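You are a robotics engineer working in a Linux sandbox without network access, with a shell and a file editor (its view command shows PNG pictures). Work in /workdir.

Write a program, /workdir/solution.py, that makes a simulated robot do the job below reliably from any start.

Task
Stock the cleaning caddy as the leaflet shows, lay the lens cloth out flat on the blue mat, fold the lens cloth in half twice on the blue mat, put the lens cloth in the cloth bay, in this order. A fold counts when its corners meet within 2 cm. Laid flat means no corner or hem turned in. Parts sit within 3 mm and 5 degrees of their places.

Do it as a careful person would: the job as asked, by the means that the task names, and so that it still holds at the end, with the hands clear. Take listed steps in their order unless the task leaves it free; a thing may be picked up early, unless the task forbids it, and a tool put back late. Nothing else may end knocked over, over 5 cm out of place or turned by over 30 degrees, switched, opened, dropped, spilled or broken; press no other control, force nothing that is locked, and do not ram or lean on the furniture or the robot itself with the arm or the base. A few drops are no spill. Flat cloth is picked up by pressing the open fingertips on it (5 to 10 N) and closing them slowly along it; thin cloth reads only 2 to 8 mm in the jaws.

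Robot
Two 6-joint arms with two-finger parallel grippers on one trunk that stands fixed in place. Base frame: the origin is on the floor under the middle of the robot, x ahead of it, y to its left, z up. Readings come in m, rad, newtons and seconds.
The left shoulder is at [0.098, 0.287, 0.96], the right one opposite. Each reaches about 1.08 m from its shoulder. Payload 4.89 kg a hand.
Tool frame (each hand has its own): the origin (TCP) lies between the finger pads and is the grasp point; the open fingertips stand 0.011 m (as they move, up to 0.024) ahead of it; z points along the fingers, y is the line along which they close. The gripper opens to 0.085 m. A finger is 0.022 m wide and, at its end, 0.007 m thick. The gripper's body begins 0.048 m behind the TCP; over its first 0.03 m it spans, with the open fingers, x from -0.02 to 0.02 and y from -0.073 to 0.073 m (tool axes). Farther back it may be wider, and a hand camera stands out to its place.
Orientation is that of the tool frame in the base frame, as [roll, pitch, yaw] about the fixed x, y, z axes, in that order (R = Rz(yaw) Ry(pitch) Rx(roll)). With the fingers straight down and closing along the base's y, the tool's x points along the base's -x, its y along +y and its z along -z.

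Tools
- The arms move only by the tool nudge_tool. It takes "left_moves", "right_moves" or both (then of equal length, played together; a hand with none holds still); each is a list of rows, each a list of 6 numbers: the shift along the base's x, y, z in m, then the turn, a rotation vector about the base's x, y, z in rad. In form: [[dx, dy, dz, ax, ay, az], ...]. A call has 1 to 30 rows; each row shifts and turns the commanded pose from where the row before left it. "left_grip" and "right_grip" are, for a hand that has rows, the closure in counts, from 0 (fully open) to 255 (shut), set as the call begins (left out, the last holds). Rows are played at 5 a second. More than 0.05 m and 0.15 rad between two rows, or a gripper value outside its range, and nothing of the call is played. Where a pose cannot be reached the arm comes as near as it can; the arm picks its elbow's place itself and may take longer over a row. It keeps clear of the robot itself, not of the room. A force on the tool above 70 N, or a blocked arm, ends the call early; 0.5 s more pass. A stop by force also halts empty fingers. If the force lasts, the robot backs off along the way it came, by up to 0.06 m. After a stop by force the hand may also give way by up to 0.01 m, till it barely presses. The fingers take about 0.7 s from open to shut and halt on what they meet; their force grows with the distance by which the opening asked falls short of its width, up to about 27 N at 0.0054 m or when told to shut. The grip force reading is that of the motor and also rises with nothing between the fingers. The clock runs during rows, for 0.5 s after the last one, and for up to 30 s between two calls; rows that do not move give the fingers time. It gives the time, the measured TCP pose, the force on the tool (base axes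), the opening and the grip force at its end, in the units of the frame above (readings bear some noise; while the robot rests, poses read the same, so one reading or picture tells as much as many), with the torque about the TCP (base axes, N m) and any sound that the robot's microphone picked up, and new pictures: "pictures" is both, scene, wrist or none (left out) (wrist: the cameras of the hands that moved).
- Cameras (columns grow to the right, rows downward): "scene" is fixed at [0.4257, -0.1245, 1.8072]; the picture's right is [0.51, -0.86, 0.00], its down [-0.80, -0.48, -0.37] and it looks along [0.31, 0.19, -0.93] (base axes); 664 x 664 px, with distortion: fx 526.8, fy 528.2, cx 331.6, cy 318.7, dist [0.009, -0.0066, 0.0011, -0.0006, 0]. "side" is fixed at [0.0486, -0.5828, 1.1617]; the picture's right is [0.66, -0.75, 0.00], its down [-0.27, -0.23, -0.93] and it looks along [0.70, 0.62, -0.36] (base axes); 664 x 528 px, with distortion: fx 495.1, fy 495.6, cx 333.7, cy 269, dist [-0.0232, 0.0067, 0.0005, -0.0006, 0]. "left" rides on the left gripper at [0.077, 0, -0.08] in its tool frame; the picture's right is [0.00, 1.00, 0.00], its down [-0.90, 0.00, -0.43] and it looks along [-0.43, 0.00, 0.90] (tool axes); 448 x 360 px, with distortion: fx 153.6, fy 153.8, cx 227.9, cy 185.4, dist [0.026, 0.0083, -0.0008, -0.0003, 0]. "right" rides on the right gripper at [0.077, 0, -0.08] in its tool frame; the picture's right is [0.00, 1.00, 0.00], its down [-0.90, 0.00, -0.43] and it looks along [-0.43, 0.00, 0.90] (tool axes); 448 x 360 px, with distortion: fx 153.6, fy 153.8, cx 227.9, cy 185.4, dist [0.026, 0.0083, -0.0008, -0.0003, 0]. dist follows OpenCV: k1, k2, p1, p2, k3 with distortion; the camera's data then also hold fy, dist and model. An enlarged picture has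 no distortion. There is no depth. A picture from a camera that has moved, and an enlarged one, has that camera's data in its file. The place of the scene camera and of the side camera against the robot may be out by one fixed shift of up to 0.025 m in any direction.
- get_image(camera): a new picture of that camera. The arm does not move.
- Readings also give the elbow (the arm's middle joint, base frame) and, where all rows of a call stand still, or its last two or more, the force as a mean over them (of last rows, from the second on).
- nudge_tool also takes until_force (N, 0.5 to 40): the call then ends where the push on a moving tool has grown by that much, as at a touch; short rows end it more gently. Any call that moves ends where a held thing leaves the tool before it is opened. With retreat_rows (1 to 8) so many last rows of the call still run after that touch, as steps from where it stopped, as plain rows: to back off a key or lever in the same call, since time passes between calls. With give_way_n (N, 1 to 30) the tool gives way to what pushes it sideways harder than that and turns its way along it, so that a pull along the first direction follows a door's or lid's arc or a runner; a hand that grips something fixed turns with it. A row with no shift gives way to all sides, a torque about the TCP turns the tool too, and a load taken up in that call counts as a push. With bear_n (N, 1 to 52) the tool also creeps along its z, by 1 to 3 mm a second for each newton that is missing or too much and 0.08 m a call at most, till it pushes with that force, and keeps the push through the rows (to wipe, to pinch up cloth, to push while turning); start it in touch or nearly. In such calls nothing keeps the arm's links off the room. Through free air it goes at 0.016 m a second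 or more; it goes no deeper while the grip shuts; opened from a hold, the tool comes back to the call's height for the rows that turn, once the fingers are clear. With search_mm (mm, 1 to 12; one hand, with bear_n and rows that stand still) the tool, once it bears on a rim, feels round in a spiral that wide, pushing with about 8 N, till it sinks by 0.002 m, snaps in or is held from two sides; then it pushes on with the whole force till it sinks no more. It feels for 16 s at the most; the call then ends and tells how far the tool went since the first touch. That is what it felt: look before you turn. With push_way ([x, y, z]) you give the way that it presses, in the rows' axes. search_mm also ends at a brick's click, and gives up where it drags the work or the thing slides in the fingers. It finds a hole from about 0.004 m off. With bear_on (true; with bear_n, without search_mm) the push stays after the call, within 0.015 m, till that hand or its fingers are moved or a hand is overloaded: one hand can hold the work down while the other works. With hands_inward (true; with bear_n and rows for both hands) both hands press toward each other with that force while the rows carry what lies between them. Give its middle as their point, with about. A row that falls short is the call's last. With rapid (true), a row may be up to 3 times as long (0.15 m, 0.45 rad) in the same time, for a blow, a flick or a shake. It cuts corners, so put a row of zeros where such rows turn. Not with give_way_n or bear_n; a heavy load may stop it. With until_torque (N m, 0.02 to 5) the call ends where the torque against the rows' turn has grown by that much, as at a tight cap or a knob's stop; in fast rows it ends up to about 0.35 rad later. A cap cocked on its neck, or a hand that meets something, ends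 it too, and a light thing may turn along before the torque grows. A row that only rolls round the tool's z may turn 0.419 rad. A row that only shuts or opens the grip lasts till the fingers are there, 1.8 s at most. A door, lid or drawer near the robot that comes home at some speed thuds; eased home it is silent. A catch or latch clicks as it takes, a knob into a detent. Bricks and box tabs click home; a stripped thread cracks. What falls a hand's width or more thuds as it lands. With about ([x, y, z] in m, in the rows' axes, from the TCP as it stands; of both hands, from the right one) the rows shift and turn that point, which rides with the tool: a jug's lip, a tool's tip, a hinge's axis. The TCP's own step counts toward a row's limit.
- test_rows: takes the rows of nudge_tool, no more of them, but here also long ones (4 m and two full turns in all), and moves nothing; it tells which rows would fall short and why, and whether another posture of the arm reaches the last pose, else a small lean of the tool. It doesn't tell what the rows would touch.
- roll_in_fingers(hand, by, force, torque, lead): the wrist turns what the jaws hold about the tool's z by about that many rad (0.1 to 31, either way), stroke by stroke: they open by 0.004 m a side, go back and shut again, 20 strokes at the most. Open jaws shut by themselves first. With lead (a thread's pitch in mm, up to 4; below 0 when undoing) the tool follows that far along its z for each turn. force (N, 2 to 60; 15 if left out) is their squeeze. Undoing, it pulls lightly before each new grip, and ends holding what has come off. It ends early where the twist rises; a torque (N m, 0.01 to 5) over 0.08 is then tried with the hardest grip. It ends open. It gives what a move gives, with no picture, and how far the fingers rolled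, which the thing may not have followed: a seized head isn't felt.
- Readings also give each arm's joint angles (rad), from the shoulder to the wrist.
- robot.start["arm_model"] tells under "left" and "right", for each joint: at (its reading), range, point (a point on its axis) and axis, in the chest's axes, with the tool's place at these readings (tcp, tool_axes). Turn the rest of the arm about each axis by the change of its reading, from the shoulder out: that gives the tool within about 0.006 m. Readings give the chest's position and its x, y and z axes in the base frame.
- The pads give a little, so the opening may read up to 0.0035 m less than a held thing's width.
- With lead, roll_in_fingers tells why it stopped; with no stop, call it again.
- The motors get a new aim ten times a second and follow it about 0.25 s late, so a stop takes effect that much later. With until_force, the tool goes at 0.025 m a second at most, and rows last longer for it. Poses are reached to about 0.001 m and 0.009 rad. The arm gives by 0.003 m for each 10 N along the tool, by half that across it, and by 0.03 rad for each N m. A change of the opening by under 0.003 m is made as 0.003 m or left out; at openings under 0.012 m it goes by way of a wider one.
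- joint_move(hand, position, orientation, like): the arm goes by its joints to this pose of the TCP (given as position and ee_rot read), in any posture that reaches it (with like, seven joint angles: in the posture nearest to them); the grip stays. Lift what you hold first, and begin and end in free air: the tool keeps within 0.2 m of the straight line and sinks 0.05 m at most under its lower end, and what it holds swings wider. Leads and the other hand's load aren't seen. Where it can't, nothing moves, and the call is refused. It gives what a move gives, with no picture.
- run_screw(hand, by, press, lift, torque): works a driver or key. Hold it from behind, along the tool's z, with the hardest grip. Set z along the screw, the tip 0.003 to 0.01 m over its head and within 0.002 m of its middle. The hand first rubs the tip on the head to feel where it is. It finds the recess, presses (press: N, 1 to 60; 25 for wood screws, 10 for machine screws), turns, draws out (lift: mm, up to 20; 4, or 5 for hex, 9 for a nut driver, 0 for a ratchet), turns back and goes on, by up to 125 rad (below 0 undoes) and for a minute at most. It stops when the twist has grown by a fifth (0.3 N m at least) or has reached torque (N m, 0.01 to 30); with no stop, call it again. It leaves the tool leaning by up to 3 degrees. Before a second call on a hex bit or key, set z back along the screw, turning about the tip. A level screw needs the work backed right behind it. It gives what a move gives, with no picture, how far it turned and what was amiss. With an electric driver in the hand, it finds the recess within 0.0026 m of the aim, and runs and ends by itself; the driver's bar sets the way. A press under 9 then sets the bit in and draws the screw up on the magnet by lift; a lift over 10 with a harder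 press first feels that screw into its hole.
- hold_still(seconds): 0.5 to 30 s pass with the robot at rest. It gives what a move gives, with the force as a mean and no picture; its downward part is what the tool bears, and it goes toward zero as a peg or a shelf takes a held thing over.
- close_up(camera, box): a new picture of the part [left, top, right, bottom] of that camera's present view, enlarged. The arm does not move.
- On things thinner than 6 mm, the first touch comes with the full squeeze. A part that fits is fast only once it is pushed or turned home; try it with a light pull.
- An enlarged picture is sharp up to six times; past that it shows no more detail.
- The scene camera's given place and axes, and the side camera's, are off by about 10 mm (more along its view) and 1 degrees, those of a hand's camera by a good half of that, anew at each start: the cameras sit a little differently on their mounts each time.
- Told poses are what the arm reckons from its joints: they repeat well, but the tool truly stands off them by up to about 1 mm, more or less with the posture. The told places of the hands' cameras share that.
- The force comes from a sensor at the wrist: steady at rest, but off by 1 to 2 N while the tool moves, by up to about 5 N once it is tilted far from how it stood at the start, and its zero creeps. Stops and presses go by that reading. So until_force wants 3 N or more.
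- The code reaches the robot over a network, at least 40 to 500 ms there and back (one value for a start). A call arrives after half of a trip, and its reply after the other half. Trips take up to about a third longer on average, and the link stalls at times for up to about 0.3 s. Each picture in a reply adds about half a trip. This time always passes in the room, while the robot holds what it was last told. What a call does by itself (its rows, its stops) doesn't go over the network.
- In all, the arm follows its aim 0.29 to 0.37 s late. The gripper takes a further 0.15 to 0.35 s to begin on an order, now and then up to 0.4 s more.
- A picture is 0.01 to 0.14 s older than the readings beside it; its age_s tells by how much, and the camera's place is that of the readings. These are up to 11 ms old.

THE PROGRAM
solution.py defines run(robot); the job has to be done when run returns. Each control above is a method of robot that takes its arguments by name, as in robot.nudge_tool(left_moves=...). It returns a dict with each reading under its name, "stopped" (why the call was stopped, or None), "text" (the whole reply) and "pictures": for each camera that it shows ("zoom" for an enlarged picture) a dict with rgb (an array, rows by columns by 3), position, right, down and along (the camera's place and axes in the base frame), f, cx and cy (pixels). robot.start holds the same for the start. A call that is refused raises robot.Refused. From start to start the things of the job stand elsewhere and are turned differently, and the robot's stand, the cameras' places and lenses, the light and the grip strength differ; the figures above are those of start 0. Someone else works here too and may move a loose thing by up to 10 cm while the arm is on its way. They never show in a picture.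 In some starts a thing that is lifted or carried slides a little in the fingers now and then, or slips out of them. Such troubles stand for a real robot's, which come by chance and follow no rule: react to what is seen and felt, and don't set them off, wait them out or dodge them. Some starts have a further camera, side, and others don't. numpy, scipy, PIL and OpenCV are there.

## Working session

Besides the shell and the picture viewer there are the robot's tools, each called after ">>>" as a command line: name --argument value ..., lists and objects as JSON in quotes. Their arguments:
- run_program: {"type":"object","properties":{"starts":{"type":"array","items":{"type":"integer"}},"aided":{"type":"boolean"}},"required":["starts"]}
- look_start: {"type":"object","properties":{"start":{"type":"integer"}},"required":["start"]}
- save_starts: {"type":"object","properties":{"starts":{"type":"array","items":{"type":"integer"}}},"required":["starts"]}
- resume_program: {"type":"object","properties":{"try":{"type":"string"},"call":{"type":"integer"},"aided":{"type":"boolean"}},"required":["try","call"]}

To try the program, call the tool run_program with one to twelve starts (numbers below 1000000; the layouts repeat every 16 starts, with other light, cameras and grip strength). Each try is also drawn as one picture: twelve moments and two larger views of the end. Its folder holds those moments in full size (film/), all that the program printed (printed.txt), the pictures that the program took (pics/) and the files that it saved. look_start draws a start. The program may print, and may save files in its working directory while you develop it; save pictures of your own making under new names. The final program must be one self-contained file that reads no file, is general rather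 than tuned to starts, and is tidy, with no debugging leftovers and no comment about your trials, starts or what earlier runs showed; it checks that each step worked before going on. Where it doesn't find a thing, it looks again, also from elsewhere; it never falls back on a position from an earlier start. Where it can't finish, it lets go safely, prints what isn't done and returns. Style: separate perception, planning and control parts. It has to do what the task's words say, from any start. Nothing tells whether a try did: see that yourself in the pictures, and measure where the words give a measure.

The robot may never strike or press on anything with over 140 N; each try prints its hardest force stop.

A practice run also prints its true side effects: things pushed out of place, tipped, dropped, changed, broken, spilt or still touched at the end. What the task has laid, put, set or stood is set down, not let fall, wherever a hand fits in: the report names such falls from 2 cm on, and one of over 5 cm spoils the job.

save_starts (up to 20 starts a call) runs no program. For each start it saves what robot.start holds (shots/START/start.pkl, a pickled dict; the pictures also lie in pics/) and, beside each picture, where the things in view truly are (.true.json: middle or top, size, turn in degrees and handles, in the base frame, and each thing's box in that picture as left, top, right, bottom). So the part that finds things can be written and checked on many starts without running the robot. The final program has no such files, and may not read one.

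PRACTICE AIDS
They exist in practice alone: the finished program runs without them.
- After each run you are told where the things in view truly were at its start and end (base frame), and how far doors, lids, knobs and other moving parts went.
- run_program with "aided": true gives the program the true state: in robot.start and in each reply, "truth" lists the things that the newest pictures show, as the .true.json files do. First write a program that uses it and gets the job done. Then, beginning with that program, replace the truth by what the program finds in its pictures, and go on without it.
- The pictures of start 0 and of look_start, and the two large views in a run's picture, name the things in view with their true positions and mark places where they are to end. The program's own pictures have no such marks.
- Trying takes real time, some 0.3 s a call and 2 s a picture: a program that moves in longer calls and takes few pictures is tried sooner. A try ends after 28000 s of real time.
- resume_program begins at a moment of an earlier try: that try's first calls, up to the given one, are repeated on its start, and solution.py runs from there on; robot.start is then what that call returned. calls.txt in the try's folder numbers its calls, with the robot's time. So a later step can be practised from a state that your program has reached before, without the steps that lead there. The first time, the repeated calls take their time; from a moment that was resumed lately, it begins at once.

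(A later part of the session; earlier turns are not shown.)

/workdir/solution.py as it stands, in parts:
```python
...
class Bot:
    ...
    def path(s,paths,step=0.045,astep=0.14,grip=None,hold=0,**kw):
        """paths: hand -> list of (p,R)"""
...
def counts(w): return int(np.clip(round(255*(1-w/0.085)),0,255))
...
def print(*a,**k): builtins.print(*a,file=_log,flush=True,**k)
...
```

```bash
cd /workdir; cat m.py; python3 m.py v/a.png 2 664 start0/pics/000_scene.png start0/pics/000_side.png; cat shots/0/pics/*scene.true.json | head -80; ls shots/0 shots/0/pics; cat dev/e6.py | head -60
```

```text
#!/usr/bin/env python3
"""montage: m.py out cols height files..."""
import sys,cv2,numpy as np,os
out,cols,H=sys.argv[1],int(sys.argv[2]),int(sys.argv[3])
ims=[]
for f in sys.argv[4:]:
    i=cv2.imread(f)
    if i is None: continue
    i=cv2.resize(i,(int(i.shape[1]*H/i.shape[0]),H),interpolation=cv2.INTER_AREA)
    cv2.putText(i,os.path.basename(f)[:-4],(3,14),0,0.45,(255,0,255),1); ims.append(i)
rows=[np.hstack(ims[a:a+cols]) for a in range(0,len(ims),cols)]
W=max(r.shape[1] for r in rows)
cv2.imwrite(out,np.vstack([np.pad(r,((0,0),(0,W-r.shape[1]),(0,0))) for r in rows]))
{"time_s": 0.0, "things": [{"name": "cleaning caddy", "centre": [0.836, -0.302, 0.756], "size": [0.2, 0.33, 0.03], "yaw": -15.0, "tilt": 0, "foot_top_z": [0.74, 0.773], "box": [423, 289, 615, 475]}, {"name": "lens cleaner bottle", "centre": [0.793, 0.25, 0.786], "size": [0.036, 0.036, 0.091], "yaw": 87.0, "tilt": 0, "foot_top_z": [0.74, 0.831], "box": [259, 249, 279, 280]}, {"name": "rinse bottle", "centre": [0.762, 0.351, 0.786], "size": [0.036, 0.036, 0.091], "yaw": 49.0, "tilt": 0, "foot_top_z": [0.74, 0.831], "box": [211, 239, 233, 270]}, {"name": "air blower", "centre": [0.714, 0.223, 0.801], "size":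 [0.048, 0.048, 0.122], "yaw": 127.0, "tilt": 0, "foot_top_z": [0.74, 0.862], "box": [247, 283, 272, 315]}, {"name": "swab tube", "centre": [0.655, 0.355, 0.782], "size": [0.031, 0.031, 0.084], "yaw": 132.0, "tilt": 0, "foot_top_z": [0.74, 0.824], "box": [178, 278, 203, 307]}, {"name": "lens brush", "centre": [0.679, 0.546, 0.787], "size": [0.024, 0.024, 0.094], "yaw": -170.0, "tilt": 0, "foot_top_z": [0.74, 0.834], "box": [112, 234, 137, 257]}, {"name": "loupe", "centre": [0.78, 0.508, 0.767], "size": [0.042, 0.042, 0.055], "yaw": 140.0, "tilt": 0, "foot_top_z": [0.74, 0.795], "box": [158, 207, 181, 234]}, {"name": "lens tissue pack", "centre": [0.764, 0.445, 0.776], "size": [0.056, 0.022, 0.072], "yaw": -10.0, "tilt": 0, "foot_top_z": [0.74, 0.812], "box": [170, 216, 203, 254]}, {"name": "lens cloth", "centre": [0.885, 0.273, 0.747], "corners": [[0.823, 0.134, 0.76], [1.021, 0.264, 0.75], [1.017, 0.289, 0.741], [0.802, 0.38, 0.752]], "top_z": 0.768, "own_corners": [[0.877, 0.367, 0.756], [0.86, 0.147, 0.743], [0.894, 0.31, 0.744], [0.891, 0.218, 0.756]], "lies_open": 0.35, "box": [223, 187, 331, 285]}, {"name": "blue mat", "top": [0.818, -0.025, 0.742], "size": [0.38, 0.38], "yaw": -90.0}, {"name": "cloth bay", "top": [0.819, -0.366, 0.745], "size": [0.19, 0.188], "yaw": -15.0}]}shots/0:
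pics
start.pkl

shots/0/pics:
000_left.json
000_left.png
000_left.true.json
000_right.json
000_right.png
000_right.true.json
000_scene.json
000_scene.png
000_scene.true.json
000_side.json
000_side.png
000_side.true.json
def run(robot):
    b=Bot(robot); D={'start':robot.start}; t0=time.time()
    b.path({'left':[([0.42,0.55,1.05],down(0))],'right':[([0.42,-0.55,1.05],down(0))]})
    S=D['scene']=b.pic('scene'); T=dict(b.truth); D['truth']=T
    M=np.array(T['blue mat']['top']); C=np.array(T['cleaning caddy']['centre'])
    D['z_mat']=b.zoom('scene',boxat(S,M,0.30))
    D['z_items']=b.zoom('scene',boxat(S,M+[-0.02,0.40,0],0.30))
    D['z_caddy']=b.zoom('scene',boxat(S,C,0.22))
    D['z_cloth']=b.zoom('scene',boxat(S,T['lens cloth']['centre'],0.18))
    D['views']=[]
    for k,(dx,dy,z,yaw) in enumerate([(-0.12,0.22,1.0,-1.4),(-0.1,0.17,0.96,0),(-0.1,0.14,0.96,1.4)]):
        r=b.path({'left':[(M*[1,1,0]+[dx,dy,z],down(yaw))],'right':[(M*[1,1,0]+[dx,-dy,z],down(-yaw))]},pictures='wrist',hold=1)
        for h in ('left','right'):
            D['views'].append((h,b.pos(h),b.R(h),r['pictures'][h])); b.st(h)
    a=np.radians(T['cleaning caddy']['yaw']); H=C+rv([0,0,a])@[0,0.095,0]; H[2]=0.88; H[0]-=0.0
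    I=np.array(T['rinse bottle']['centre']); I[2]=0.90
    r=b.path({'left':[(I,down(0))],'right':[(H,down(0))]},pictures='wrist',hold=1)
    for h in ('left','right'):
        D['near_'+h]=(b.pos(h),b.R(h),r['pictures'][h],b.zoom(h,[128,60,328,220]))
    D['truth_end']=dict(b.truth)
    pickle.dump(D,open('data.pkl','wb')); print('real',t0,time.time())
```

View /workdir/v/a.png

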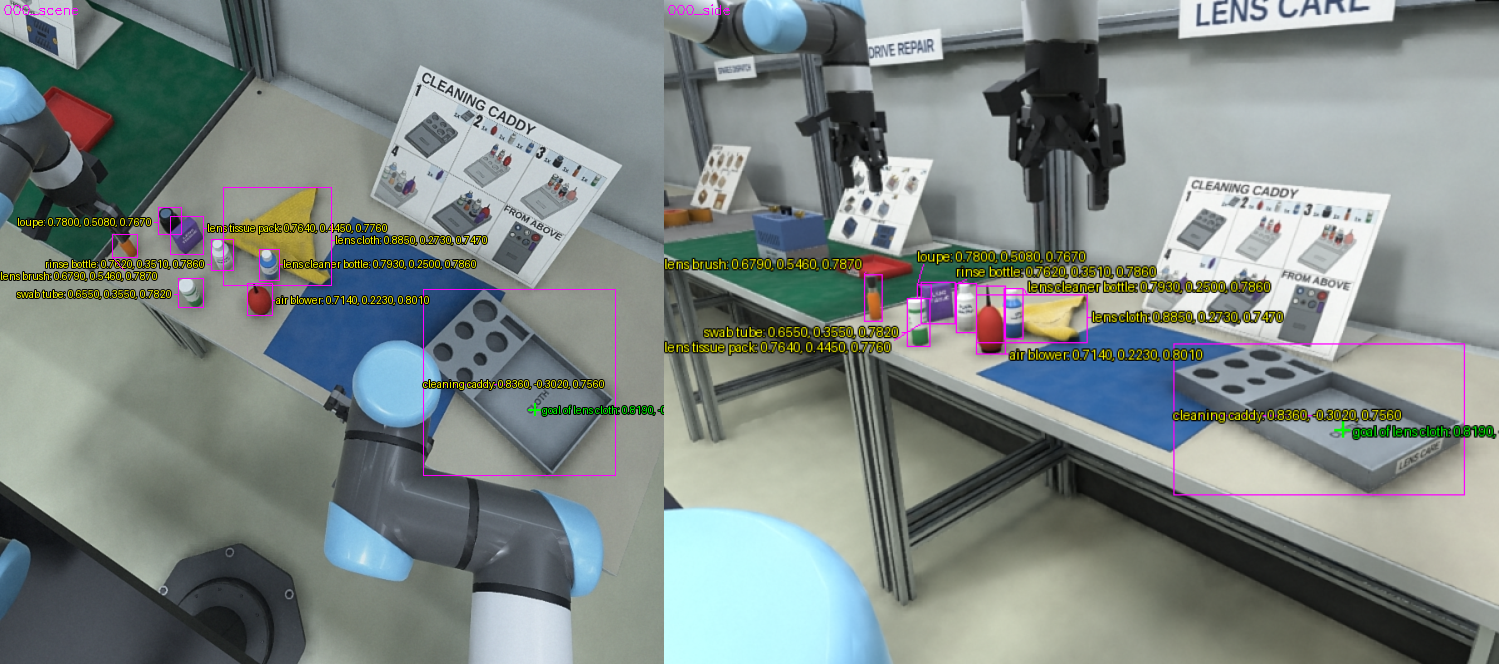

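```bash
cd /workdir; cat > dev/show1.py <<'E'
import pickle,cv2,numpy as np,sys
ims=[]
for s in (16,19,22):
    D=pickle.load(open(f'runs/008_start{s}/data.pkl','rb'))
    row=[D['z_items']['rgb'],D['z_caddy']['rgb'],np.vstack([D['near_left'][2]['rgb'][:332],D['near_right'][2]['rgb'][:332]])]
    ims.append(np.hstack(row))
cv2.imwrite('v/a.png',np.vstack(ims[:2])[:,:,::-1])
E
python3 dev/show1.py
```

```text
(no output)
```

View /workdir/v/a.png

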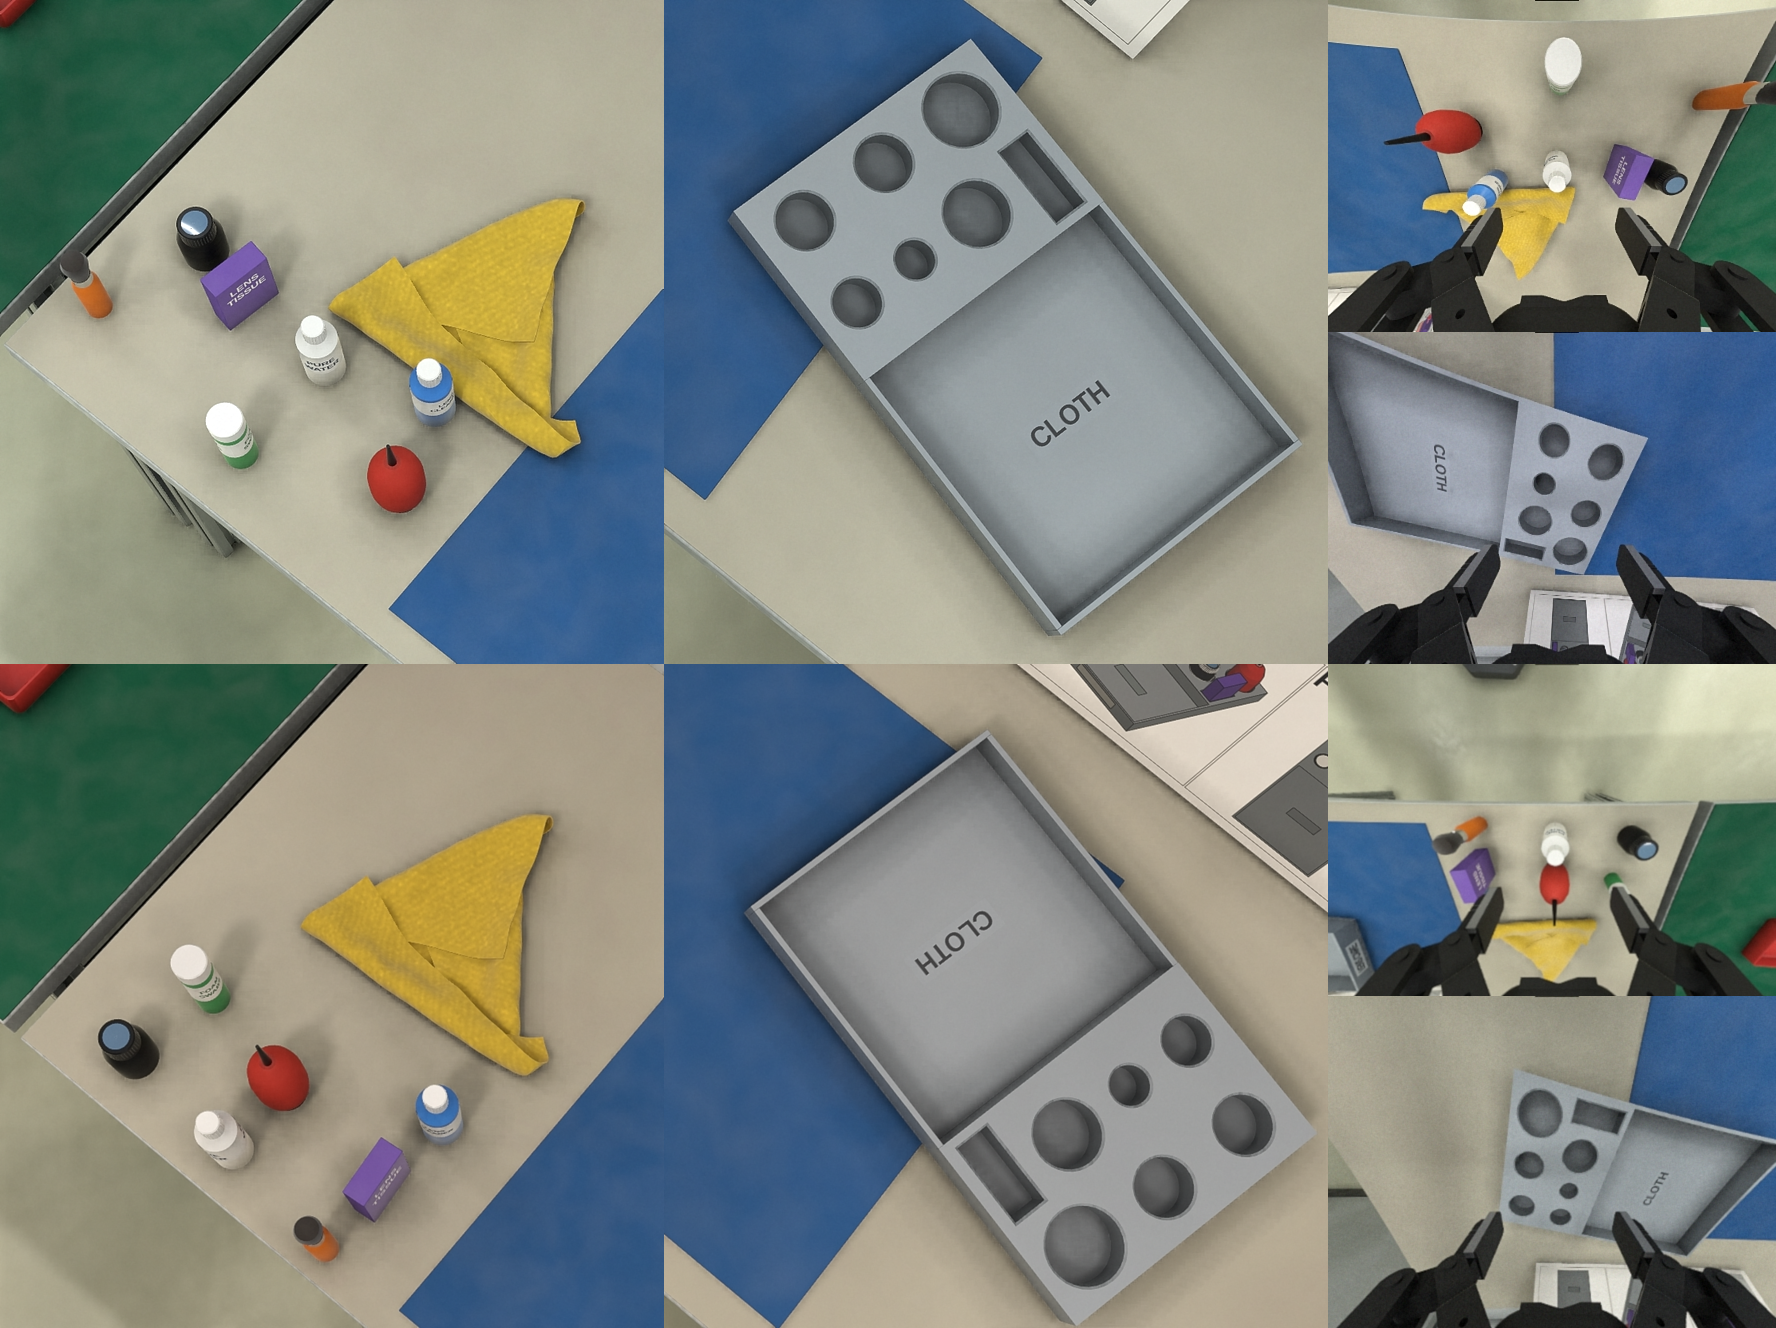

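```bash
mkdir -p /workdir/src; cd /workdir; cat > src/a_head.py <<'E'
"""Stock the cleaning caddy, lay the lens cloth flat, fold it twice and put it in the cloth bay.

The file has five parts: the things of the job, geometry, perception, planning, and control with the job's steps.
"""
from dataclasses import dataclass, field

import cv2
import numpy as np
from scipy.optimize import least_squares
from scipy.spatial.transform import Rotation

E
cat > src/c_geom.py <<'E'

# ---------------------------------------------------------------- geometry

UP = np.array([0.0, 0.0, 1.0])


def turn(vector):
    return Rotation.from_rotvec(np.asarray(vector, float)).as_matrix()


def about_z(angle):
    c, s = np.cos(angle), np.sin(angle)
    return np.array([[c, -s, 0.0], [s, c, 0.0], [0.0, 0.0, 1.0]])


def heading(angle):
    return np.array([np.cos(angle), np.sin(angle), 0.0])


def bearing(vector):
    return np.arctan2(vector[1], vector[0])


def wrap(angle, half=np.pi):
    return (angle + half) % (2 * half) - half


def norm(vector):
    return np.linalg.norm(vector, axis=-1)


def unit(vector):
    vector = np.asarray(vector, float)
    return vector / np.maximum(norm(vector), 1e-12)[..., None]


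def at(point, z):
    """The point's x and y at height z."""
    return np.array([point[0], point[1], z])


def placed(points, pose, z=0.0):
    """Points of a thing's own frame in the base frame; pose is (x, y, yaw)."""
    return np.asarray(points, float) @ about_z(pose[2]).T + [pose[0], pose[1], z]


def local(points, pose, z=0.0):
    return (np.asarray(points, float) - [pose[0], pose[1], z]) @ about_z(pose[2])


def circle(x, y, radius, z, count):
    angles = np.arange(count) * 2 * np.pi / count
    return np.column_stack([x + radius * np.cos(angles), y + radius * np.sin(angles), np.full(count, z)])


def rectangle(x, y, size, z):
    return np.array([[x + i * size[0] / 2, y + j * size[1] / 2, z] for i, j in ((-1, -1), (1, -1), (1, 1), (-1, 1))])


def along_outline(corners, step):
    """Points spread along a closed polygon, and its direction at each."""
    points, directions = [], []
    for a, b in zip(corners, np.roll(corners, -1, axis=0)):
        count = max(1, int(round(norm(b - a) / step)))
        points.append(a + np.outer((np.arange(count) + 0.5) / count, b - a))
        directions.append(np.tile(unit(b - a), (count, 1)))
    return np.vstack(points), np.vstack(directions)

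E
cat > src/d_view.py <<'E'

# ---------------------------------------------------------------- perception: pictures and edges

class View:
    """A picture with its camera. `mount` (shift and turn in the camera's axes) corrects the told pose."""

    def __init__(self, picture, mount):
        self.rgb = np.asarray(picture["rgb"], np.float32)
        self.size = np.array(self.rgb.shape[1::-1])
        self.told_place = np.array(picture["position"], float)
        self.told_axes = np.column_stack([picture[key] for key in ("right", "down", "along")])
        self.focal = np.array([picture["f"], picture.get("fy", picture["f"])])
        self.centre = np.array([picture["cx"], picture["cy"]])
        self.dist = np.array(picture.get("dist", np.zeros(5)), float)
        self.mount = mount
        self.hidden = None

    @property
    def place(self):
        return self.told_place + self.told_axes @ self.mount[:3]

    @property
    def axes(self):
        return self.told_axes @ turn(self.mount[3:])

    def distort(self, xy):
        k1, k2, p1, p2, k3 = self.dist
        x, y = xy[..., 0], xy[..., 1]
        r2 = x * x + y * y
        gain = 1 + r2 * (k1 + r2 * (k2 + r2 * k3))
        return np.stack([x * gain + 2 * p1 * x * y + p2 * (r2 + 2 * x * x),
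                         y * gain + p1 * (r2 + 2 * y * y) + 2 * p2 * x * y], axis=-1)

    def pixel(self, points):
        seen = (np.asarray(points, float) - self.place) @ self.axes
        xy = seen[..., :2] / np.maximum(seen[..., 2:], 1e-3)
        return (self.distort(xy) if self.dist.any() else xy) * self.focal + self.centre

    def on_plane(self, pixels, z):
        wanted = (np.asarray(pixels, float) - self.centre) / self.focal
        xy = wanted.copy()
        for _ in range(8 if self.dist.any() else 0):
            xy += 0.8 * (wanted - self.distort(xy))
        rays = np.concatenate([xy, np.ones_like(xy[..., :1])], axis=-1) @ self.axes.T
        return self.place + rays * ((z - self.place[2]) / rays[..., 2])[..., None]

    def scale(self, point):
        """Pixels per metre at the point."""
        return self.focal[0] / ((np.asarray(point) - self.place) @ self.axes[:, 2])

    def shows(self, pixels, margin=2):
        inside = np.all((pixels > margin) & (pixels < self.size - 1 - margin), axis=-1)
        if self.hidden is not None:
            inside &= self.sample(pixels, self.hidden) < 0.01
        return inside

    def sample(self, pixels, image=None):
        image = self.rgb if image is None else image
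        flat = np.clip(pixels, -10, 5000).astype(np.float32).reshape(-1, 2)
        count = len(flat)
        grid = np.resize(flat, (count // 1024 + 1, 1024, 2))
        values = cv2.remap(image, grid[..., 0], grid[..., 1], cv2.INTER_LINEAR, borderMode=cv2.BORDER_REPLICATE)
        return values.reshape((-1,) + image.shape[2:])[:count].reshape(pixels.shape[:-1] + image.shape[2:])

    def box(self, point, radius):
        """The part of the picture round a point, as close_up wants it."""
        half = np.minimum(radius * self.scale(point) * self.size / self.size.min(), self.size / 2)
        half = np.maximum(half, self.size / 12)
        middle = np.clip(self.pixel(point), half, self.size - half)
        return [int(round(value)) for value in (*(middle - half), *(middle + half))]


class Edges:
    """The steps of colour that a view shows across a model's outline, within `reach` pixels of it.

    `sense` weighs red, green and blue so that the outline's inner side counts more; without it any step counts.
    """
    STEP = 0.5

    def __init__(self, view, points, directions, reach, sense=None):
        pixels = view.pixel(points)
        tangents = unit(view.pixel(points + 1e-4 * directions) - pixels)
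        normals = np.column_stack([-tangents[:, 1], tangents[:, 0]])
        self.view, self.pixels, self.normals = view, pixels, normals
        count = int(np.ceil(reach / self.STEP))
        self.offsets = np.arange(-count, count + 1) * self.STEP
        wide = np.arange(-count - 2, count + 3) * self.STEP
        line = pixels[:, None] + normals[:, None] * wide[:, None]
        colours = sum(view.sample(line + side * tangents[:, None]) for side in (-1, 0, 1)) / 3
        steps = colours[:, :-4] - colours[:, 4:]
        contrast = norm(steps) / np.sqrt(3) if sense is None else np.maximum(steps @ np.array(sense, float), 0)
        self.strength = contrast / (colours.mean(axis=(1, 2))[:, None] + 20) * view.shows(line[:, 2:-2])

    def best(self, least=0.04):
        """The pixel of each point's strongest step, and whether it is a clear one."""
        near = self.strength * (1 - 0.3 * (self.offsets / self.offsets[-1]) ** 2)
        peak = np.clip(near.argmax(axis=1), 1, len(self.offsets) - 2)
        a, b, c = (self.strength[np.arange(len(peak)), peak + k] for k in (-1, 0, 1))
        clear = (b > least) & (b >= a) & (b >= c) & (np.minimum(a, c) > 0)
        offset = self.offsets[peak] + self.STEP * np.where(clear, (a - c) / (2 * (a - 2 * b + c) - 1e-9), 0)
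        return self.pixels + self.normals * offset[:, None], clear

    def misses(self, points, found):
        """How far, in pixels, the points lie off the steps that were found."""
        return np.sum((self.view.pixel(points) - found) * self.normals, axis=1)

    def support(self, shifts, full=0.2):
        """For each row of shifts along the normals, the share of the outline that then lies on a step."""
        index = np.clip(np.rint((shifts - self.offsets[0]) / self.STEP).astype(int), 0, len(self.offsets) - 1)
        return np.tanh(self.strength / full)[np.arange(shifts.shape[-1]), index].mean(axis=-1)


def tint(rgb):
    """How far red and blue stand above green, as logarithms."""
    logs = np.log(rgb + 8)
    return logs[..., 0] - logs[..., 1], logs[..., 2] - logs[..., 1]


def blobs(mask, least):
    """The outlines of the mask's patches of at least so many pixels, largest first."""
    outlines = cv2.findContours(mask.astype(np.uint8), cv2.RETR_EXTERNAL, cv2.CHAIN_APPROX_NONE)[0]
    outlines = sorted((o for o in outlines if cv2.contourArea(o) >= least), key=cv2.contourArea, reverse=True)
    return [outline[:, 0].astype(float) for outline in outlines]

E
cat > src/e_mat.py <<'E'

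# ---------------------------------------------------------------- perception: the mat and the cameras' mounts

def find_mat(view):
    """The mat's rough pose and height, from the blue square on the bench, or None."""
    red, blue = tint(cv2.GaussianBlur(view.rgb, (0, 0), 1.0))
    for outline in blobs((blue - red > 0.6) & (blue > 0.15), 2000):
        centre, size, degrees = cv2.minAreaRect(view.on_plane(outline, BENCH_HEIGHT)[:, :2].astype(np.float32))
        if 0.75 * MAT < min(size) and max(size) < 1.25 * MAT:
            return np.array([*centre, wrap(np.radians(degrees), np.pi / 4), BENCH_HEIGHT])
    return None


def calibrate(views, mat, mounts):
    """Fit the mat (x, y, yaw, z) and the cameras' mounts, in place, to the mat's edges in all views."""
    outline, directions = along_outline(rectangle(0, 0, (MAT, MAT), 0), 0.012)
    spread = np.concatenate([[1.0] * 4] + [MOUNT_ERROR[name] for name in mounts])
    state = np.concatenate([np.zeros(4)] + list(mounts.values()))
    origin = mat.copy()

    def apply(values):
        mat[:] = origin + values[:4]
        for k, mount in enumerate(mounts.values()):
            mount[:] = values[4 + 6 * k:10 + 6 * k]
        return placed(outline, mat, mat[3])

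    def residuals(values, sightings):
        points = apply(values)
        misses = [edges.misses(points, found)[clear] / noise for edges, found, clear, noise in sightings]
        return np.concatenate([np.arcsinh(np.concatenate(misses)), values / spread])

    for reach in (0.045, 0.02, 0.008, 0.004):
        points, sightings = apply(state), []
        for view in views:
            pixels = max(2.5, reach * view.scale(at(mat, mat[3])))
            edges = Edges(view, points, directions @ about_z(mat[2]).T, pixels, sense=(-1, 0, 1))
            sightings.append((edges, *edges.best(0.15), max(0.3, pixels / 12)))
        state = least_squares(residuals, state, x_scale=spread.clip(0, 0.02), args=(sightings,), max_nfev=8).x
    points = apply(state)
    return min(np.mean(clear & (abs(edges.misses(points, found)) < 1)) for edges, found, clear, _ in sightings)

E
cat > src/b_things.py <<'E'
# ---------------------------------------------------------------- the things of the job

BENCH_HEIGHT = 0.74
MAT = 0.38
MOUNT_ERROR = {"scene": [0.015, 0.015, 0.02] + [0.015] * 3, "left": [0.005] * 3 + [0.008] * 3, "right": [0.005] * 3 + [0.008] * 3}
E
cat > build.sh <<'E'
#!/bin/bash
# build.sh [extra dev files]: concatenates src and the extras
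cd /workdir; cat src/*.py > lib.py; cat lib.py "$@" > solution.py
E
chmod +x build.sh; cat src/*.py > lib.py
cat > dev/t1.py <<'E'
import sys; sys.path.insert(0,'/workdir')
from lib import *
import pickle,time
np.set_printoptions(precision=4,suppress=True,linewidth=170)
for s in (16,19,22,24,29,31):
    D=pickle.load(open(f'runs/008_start{s}/data.pkl','rb')); t=time.time()
    mounts={k:np.zeros(6) for k in ('scene','left','right')}
    S=View(D['scene'],mounts['scene']); mat=find_mat(S); m0=mat.copy()
    views=[View(D['z_mat'],mounts['scene'])]+[View(p,mounts[h]) for h,_,_,p in D['views']]
    q=calibrate(views,mat,mounts)
    print(s,m0,mat,D['truth']['blue mat']['top'],q,time.time()-t)
    for k in mounts: print('  ',k,mounts[k])
    D['mounts']=mounts; D['mat']=mat; pickle.dump(D,open(f'/tmp/d{s}.pkl','wb'))
    # zoom against parent
    for par,z,m in ((D['scene'],D['z_items'],mounts['scene']),(D['near_left'][2],D['near_left'][3],mounts['left'])):
        A,B=View(par,m),View(z,m); g=np.stack(np.meshgrid(np.arange(B.size[0]),np.arange(B.size[1])),-1).astype(float)
        W=A.sample(A.pixel(B.on_plane(g,0.74))).mean(2); print('   shift',cv2.phaseCorrelate(cv2.GaussianBlur(W,(0,0),2),cv2.GaussianBlur(B.rgb.mean(2),(0,0),2),cv2.createHanningWindow(tuple(B.size),cv2.CV_32F))[0],B.focal[0]/A.focal[0],W.mean(),B.rgb.mean())
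E
python3 dev/t1.py
```

```text
16 [ 0.8255 -0.023  -0.0048  0.74  ] [ 0.819  -0.025   0.0047  0.7412] [0.818, -0.025, 0.742] 0.375 0.3182094097137451
   scene [ 0.0062  0.0071  0.0241  0.0002 -0.0045 -0.0091]
   left [-0.0026  0.0089  0.0001  0.0026  0.007  -0.0037]
   right [-0.0001  0.0051  0.0062  0.0063 -0.0103 -0.0019]
   shift (1.087193274511833, 1.1533705641263055) 2.237345921846315 133.75902 139.03757
   shift (0.35735791247586235, 0.4474798171089276) 2.2701822916666665 152.62015 117.97468
19 [ 0.8642 -0.1451  0.0058  0.74  ] [ 0.8682 -0.1259 -0.0007  0.737 ] [0.868, -0.125, 0.742] 0.203125 0.2985682487487793
   scene [-0.0012  0.0089  0.0129  0.0225 -0.0089  0.0077]
   left [-0.0004 -0.0067 -0.0048  0.0064  0.0039  0.0004]
   right [-0.0009 -0.0014  0.002  -0.0024  0.0037 -0.001 ]
   shift (1.104710457917065, 1.1337506243851294) 2.6281618887015177 125.79687 126.54309
   shift (0.42259486677224345, 0.5267656663295952) 2.2701822916666665 156.00273 158.3198
22 [ 0.8414  0.0209 -0.0126  0.74  ] [0.8184 0.0245 0.0003 0.7371] [0.818, 0.025, 0.742] 0.375 0.2716860771179199
   scene [-0.0021  0.009   0.0067 -0.0003 -0.0163 -0.0097]
   left [-0.0017 -0.0011  0.0067  0.0033 -0.0002  0.0001]
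   right [-0.0045 -0.0034 -0.0034  0.0061  0.003  -0.0027]
   shift (0.9214378245062562, 1.2364659212030347) 2.1928361138370955 124.24517 127.649925
   shift (0.41997678669548577, 0.3122094380693454) 2.2701822916666665 127.06266 104.23123
24 [ 0.8416 -0.0936 -0.0017  0.74  ] [ 0.8185 -0.076   0.0005  0.7479] [0.818, -0.075, 0.742] 0.296875 0.2741360664367676
   scene [-0.0036  0.0016  0.0139 -0.0092 -0.018   0.0009]
   left [ 0.0009 -0.0018 -0.0001 -0.0073 -0.0011 -0.006 ]
   right [-0.0006  0.0053  0.0015  0.0059 -0.0022 -0.0017]
   shift (1.1793257799349135, 1.125209153836181) 2.265163714439077 122.645805 127.957954
   shift (0.5835449356931406, 0.49354217396887634) 2.2701822916666665 142.59065 114.53721
29 [ 0.8241 -0.0997 -0.0102  0.74  ] [ 0.8179 -0.0762  0.0043  0.7382] [0.818, -0.075, 0.742] 0.2734375 0.2841522693634033
   scene [ 0.0039 -0.0026  0.0157 -0.0157 -0.0188 -0.0098]
   left [ 0.0039 -0.0016 -0.0027 -0.01    0.0095 -0.0064]
   right [ 0.0014 -0.0055  0.0002  0.0007  0.0009 -0.0066]
   shift (1.0089027060065519, 1.1344936327391792) 1.8695514344587099 116.429344 121.70089
   shift (0.7076951446653936, -0.18668300913077474) 2.2701822916666665 151.84636 125.4174
31 [ 0.8687 -0.1266 -0.0089  0.74  ] [ 0.8678 -0.1251 -0.0012  0.7438] [0.868, -0.125, 0.742] 0.3671875 0.2113785743713379
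   scene [-0.0087  0.0048  0.0087  0.0048  0.0067 -0.0082]
   left [ 0.0023 -0.0021 -0.0016  0.0051 -0.0024 -0.006 ]
   right [ 0.0074 -0.0021 -0.002   0.0042 -0.0034 -0.0017]
   shift (1.1665138541504803, 1.029621179441392) 2.3787528868360277 110.753105 116.08448
   shift (0.2662496080782262, 0.3449250323966453) 2.2701822916666665 151.58746 150.00467
```

```bash
cd /workdir; sed -i 's/self.centre = np.array(\[picture\["cx"\], picture\["cy"\]\])/self.centre = np.array([picture["cx"], picture["cy"]]) - 0.5/' src/d_view.py; cat src/*.py > lib.py
python3 - <<'E'
import re
s=open('/workdir/dev/t1.py').read()
s=s[:s.index("        W=A.sample")]+'''        W=cv2.GaussianBlur(A.sample(A.pixel(B.on_plane(g,0.74))).mean(2),(0,0),2); Z=cv2.GaussianBlur(B.rgb.mean(2),(0,0),2.3)
        gy,gx=np.gradient(Z); X=np.stack([gx,gy,Z,Z*Z,np.ones_like(Z)],-1)[10:-10,10:-10].reshape(-1,5); print('   shift',np.linalg.lstsq(X,W[10:-10,10:-10].ravel(),rcond=None)[0][:2])
'''
open('/workdir/dev/t1.py','w').write(s)
E
python3 dev/t1.py
```

```text
16 [ 0.8253 -0.0243 -0.0048  0.74  ] [ 0.819  -0.0251  0.004   0.7415] [0.818, -0.025, 0.742] 0.359375 0.26525068283081055
   scene [ 0.006   0.0068  0.0237  0.0004 -0.0047 -0.0084]
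   left [-0.0036  0.0084  0.0002  0.0038  0.0068 -0.0032]
   right [-0.001   0.0044  0.0059  0.0074 -0.0109 -0.0005]
   shift [0.0742 0.0103]
   shift [-0.2905 -0.3936]
19 [ 0.864  -0.1467  0.0058  0.74  ] [ 0.8681 -0.1259 -0.0013  0.7367] [0.868, -0.125, 0.742] 0.234375 0.26677560806274414
   scene [-0.0016  0.0084  0.0131  0.0224 -0.009   0.0083]
   left [-0.0012 -0.0075 -0.0042  0.0074  0.0031  0.0013]
   right [-0.002  -0.0023  0.0024 -0.0012  0.0036 -0.0001]
   shift [-0.0662 -0.0081]
   shift [-0.2849 -0.3683]
22 [ 0.8418  0.0196 -0.0126  0.74  ] [ 0.8183  0.0244 -0.0004  0.7387] [0.818, 0.025, 0.742] 0.3984375 0.2552971839904785
   scene [-0.0024  0.0083  0.0051 -0.0003 -0.0165 -0.0091]
   left [-0.0025 -0.001   0.0056  0.0044 -0.0009  0.001 ]
   right [-0.0054 -0.0035 -0.0048  0.0074  0.0026 -0.0017]
   shift [-0.2117  0.1393]
   shift [-0.0484 -0.4389]
24 [ 0.841  -0.095  -0.0016  0.74  ] [ 0.8184 -0.0761 -0.0004  0.7483] [0.818, -0.075, 0.742] 0.3046875 0.2656831741333008
   scene [-0.004   0.0012  0.0134 -0.0092 -0.018   0.0017]
   left [ 0.0002 -0.0023 -0.0002 -0.0065 -0.002  -0.0047]
   right [-0.0015  0.0047  0.001   0.0071 -0.0026 -0.0006]
   shift [-0.0231 -0.0224]
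   shift [-0.007   0.1456]
29 [ 0.823  -0.1002 -0.0103  0.74  ] [ 0.8179 -0.0762  0.0035  0.7383] [0.818, -0.075, 0.742] 0.2890625 0.2698230743408203
   scene [ 0.0037 -0.0029  0.0155 -0.0156 -0.019  -0.0091]
   left [ 0.0031 -0.0022 -0.0024 -0.0091  0.0086 -0.006 ]
   right [ 0.0003 -0.0063  0.      0.0016  0.0006 -0.0051]
   shift [-0.046  -0.0301]
   shift [ 0.2359 -1.2318]
31 [ 0.8685 -0.128  -0.0089  0.74  ] [ 0.8678 -0.1252 -0.0019  0.7443] [0.868, -0.125, 0.742] 0.3984375 0.21569061279296875
   scene [-0.0092  0.0043  0.0081  0.0048  0.0067 -0.0075]
   left [ 0.0015 -0.0026 -0.0018  0.0057 -0.0032 -0.0051]
   right [ 0.0066 -0.0026 -0.0025  0.0055 -0.0041 -0.0006]
   shift [-0.0937 -0.2816]
   shift [-0.3634 -0.477 ]
```

```bash
cd /workdir; cat > dev/t2.py <<'E'
import sys; sys.path.insert(0,'/workdir')
from lib import *
import pickle,time
D=pickle.load(open('/tmp/d16.pkl','rb')); mat=D['mat']; ims=[]
outline, directions = along_outline(rectangle(0, 0, (MAT, MAT), 0), 0.012)
for h,_,_,p in D['views']:
    v=View(p,D['mounts'][h]); P=placed(outline,mat,mat[3]); e=Edges(v,P,directions,2.5,(-1,0,1)); f,c=e.best(0.15); m=e.misses(P,f)
    im=cv2.resize(p['rgb'],None,fx=1.5,fy=1.5,interpolation=cv2.INTER_CUBIC)
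    for u,k,r in zip(f,c,m):
        cv2.circle(im,tuple(np.int32((u+0.5)*1.5)),2,(0,255,0) if k and abs(r)<0.3 else (255,255,0) if k and abs(r)<0.7 else (255,0,0) if k else (0,0,0),-1)
    print(np.median(abs(m[c])),[np.round(np.median(m[k*32:k*32+32][c[k*32:k*32+32]]),2) if c[k*32:k*32+32].any() else None for k in range(4)]); ims.append(im)
cv2.imwrite('v/a.png',np.vstack([np.hstack(ims[0::2]),np.hstack(ims[1::2])])[:,:,::-1])
E
python3 dev/t2.py
```

```text
0.12135417519438448 [np.float64(-0.09), np.float64(-0.0), np.float64(0.08), np.float64(0.2)]
0.10182215406191028 [np.float64(0.48), np.float64(0.06), np.float64(-0.04), np.float64(0.13)]
0.14493555129380004 [np.float64(-0.43), np.float64(0.09), np.float64(0.14), np.float64(-0.07)]
0.11719674123350045 [np.float64(0.26), np.float64(0.17), np.float64(-0.08), np.float64(0.03)]
0.09643927458867502 [None, np.float64(0.15), np.float64(-0.0), np.float64(0.02)]
0.11301978181436474 [np.float64(0.23), np.float64(0.07), None, np.float64(-0.06)]
```

View /workdir/v/a.png

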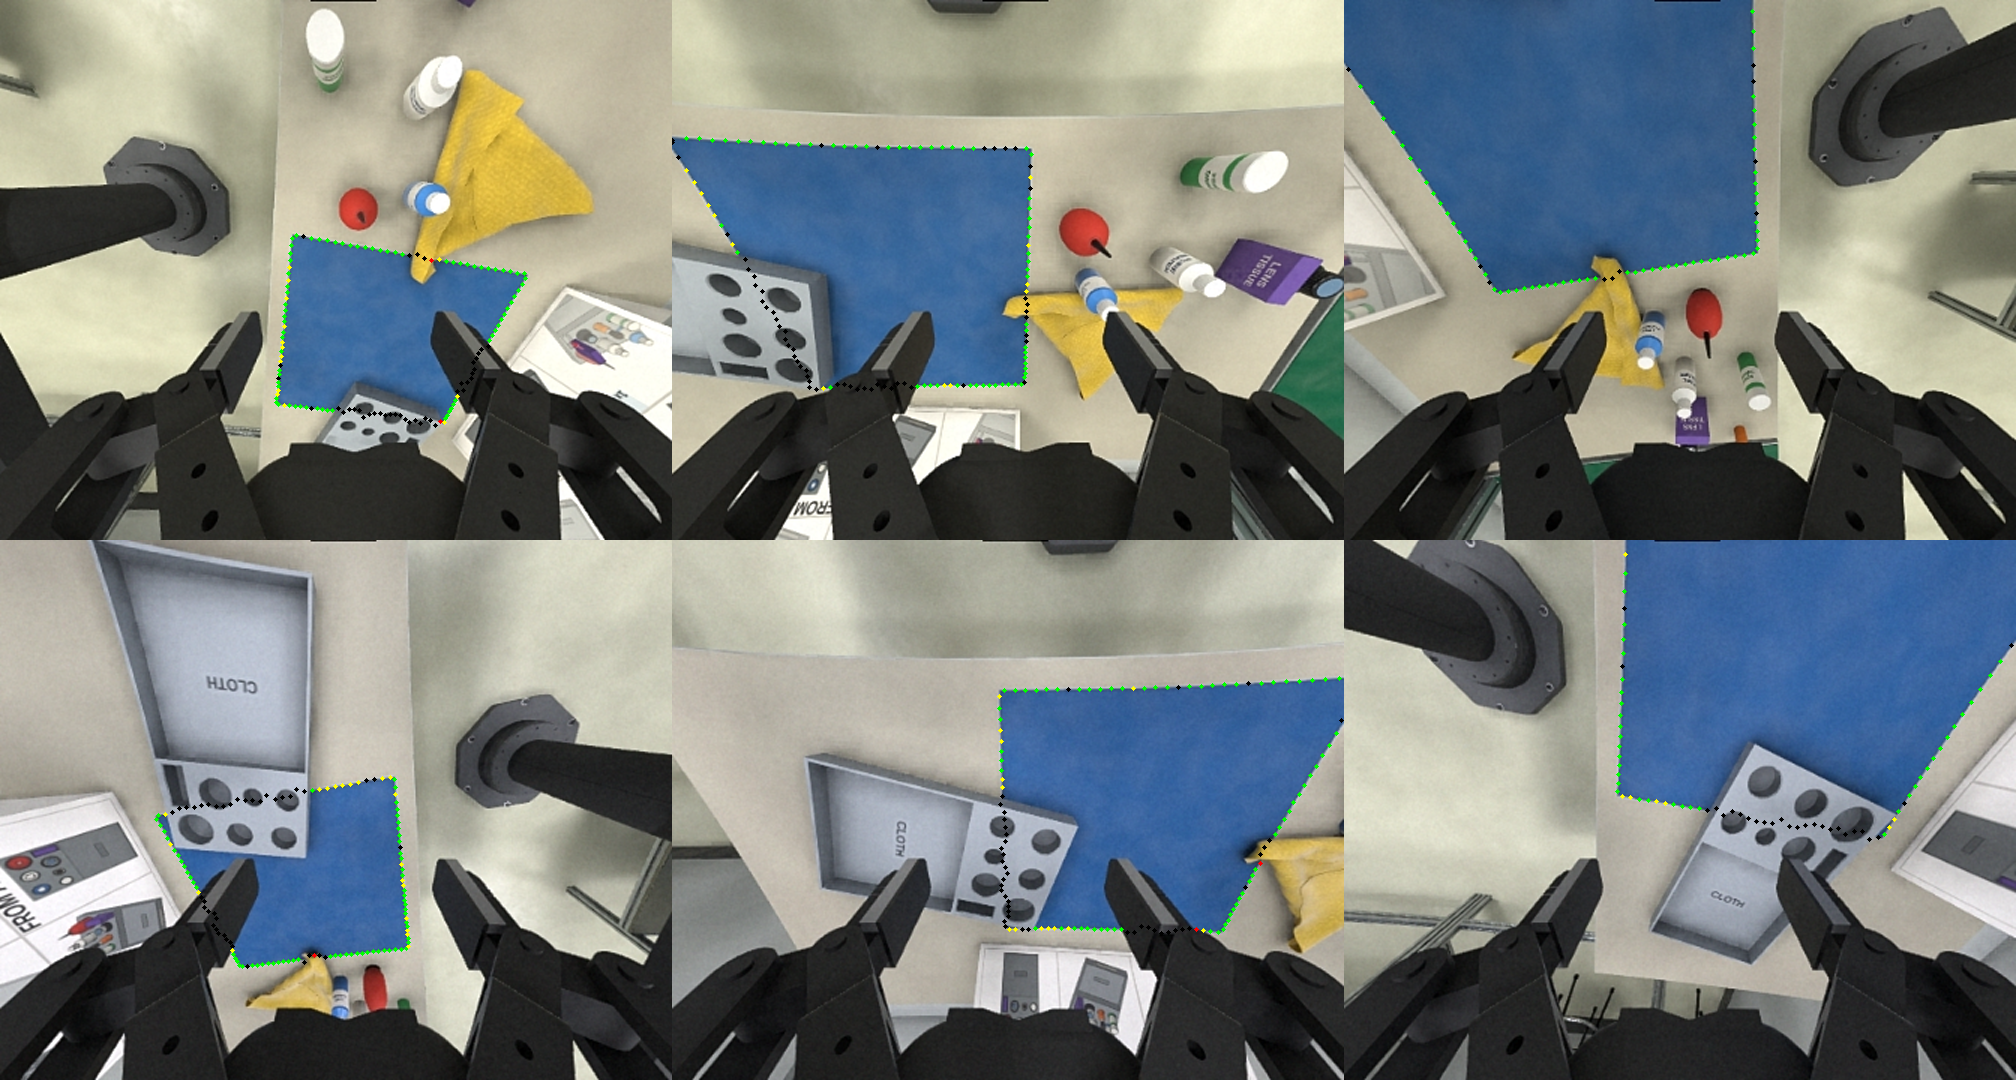

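```bash
cd /workdir; cat > dev/t3.py <<'E'
import sys; sys.path.insert(0,'/workdir')
from lib import *
import pickle,time
ims=[]
for s in (16,31):
    D=pickle.load(open(f'/tmp/d{s}.pkl','rb'))
    h,pos,R,p=D['views'][2]; v=View(p,D['mounts'][h]); print(R.T@(v.told_place-pos), R.T@v.told_axes)
    K=6; im=cv2.resize((255*(p['rgb']/255.)**0.55).astype(np.uint8),None,fx=K,fy=K,interpolation=cv2.INTER_CUBIC)
    for sg in (-1,1):
        for x in (-0.011,0.011):
            for y in (0.0426,0.0496):
                for z in (0.011,-0.026):
                    u=v.pixel(pos+R@[x,sg*y,z]); cv2.circle(im,tuple(np.int32((u+0.5)*K)),3,(255,0,0),-1)
    ims.append(im[190*K:300*K,90*K:370*K])
cv2.imwrite('v/a.png',np.vstack(ims)[:,:,::-1])
E
python3 dev/t3.py
```

```text
[ 0.07798484  0.00026671 -0.07931225] [[ 1.58865635e-03 -9.03129515e-01 -4.29388216e-01]
 [ 1.00000357e+00  1.72370548e-03  1.50249913e-04]
 [ 5.86296680e-04 -4.29388726e-01  9.03126158e-01]]
[ 0.07646035 -0.00025147 -0.07974774] [[-2.87053984e-04 -9.02438489e-01 -4.31009815e-01]
 [ 1.00000399e+00 -8.52198756e-04  7.79153522e-04]
 [-1.20792196e-03 -4.31007642e-01  9.02442171e-01]]
```

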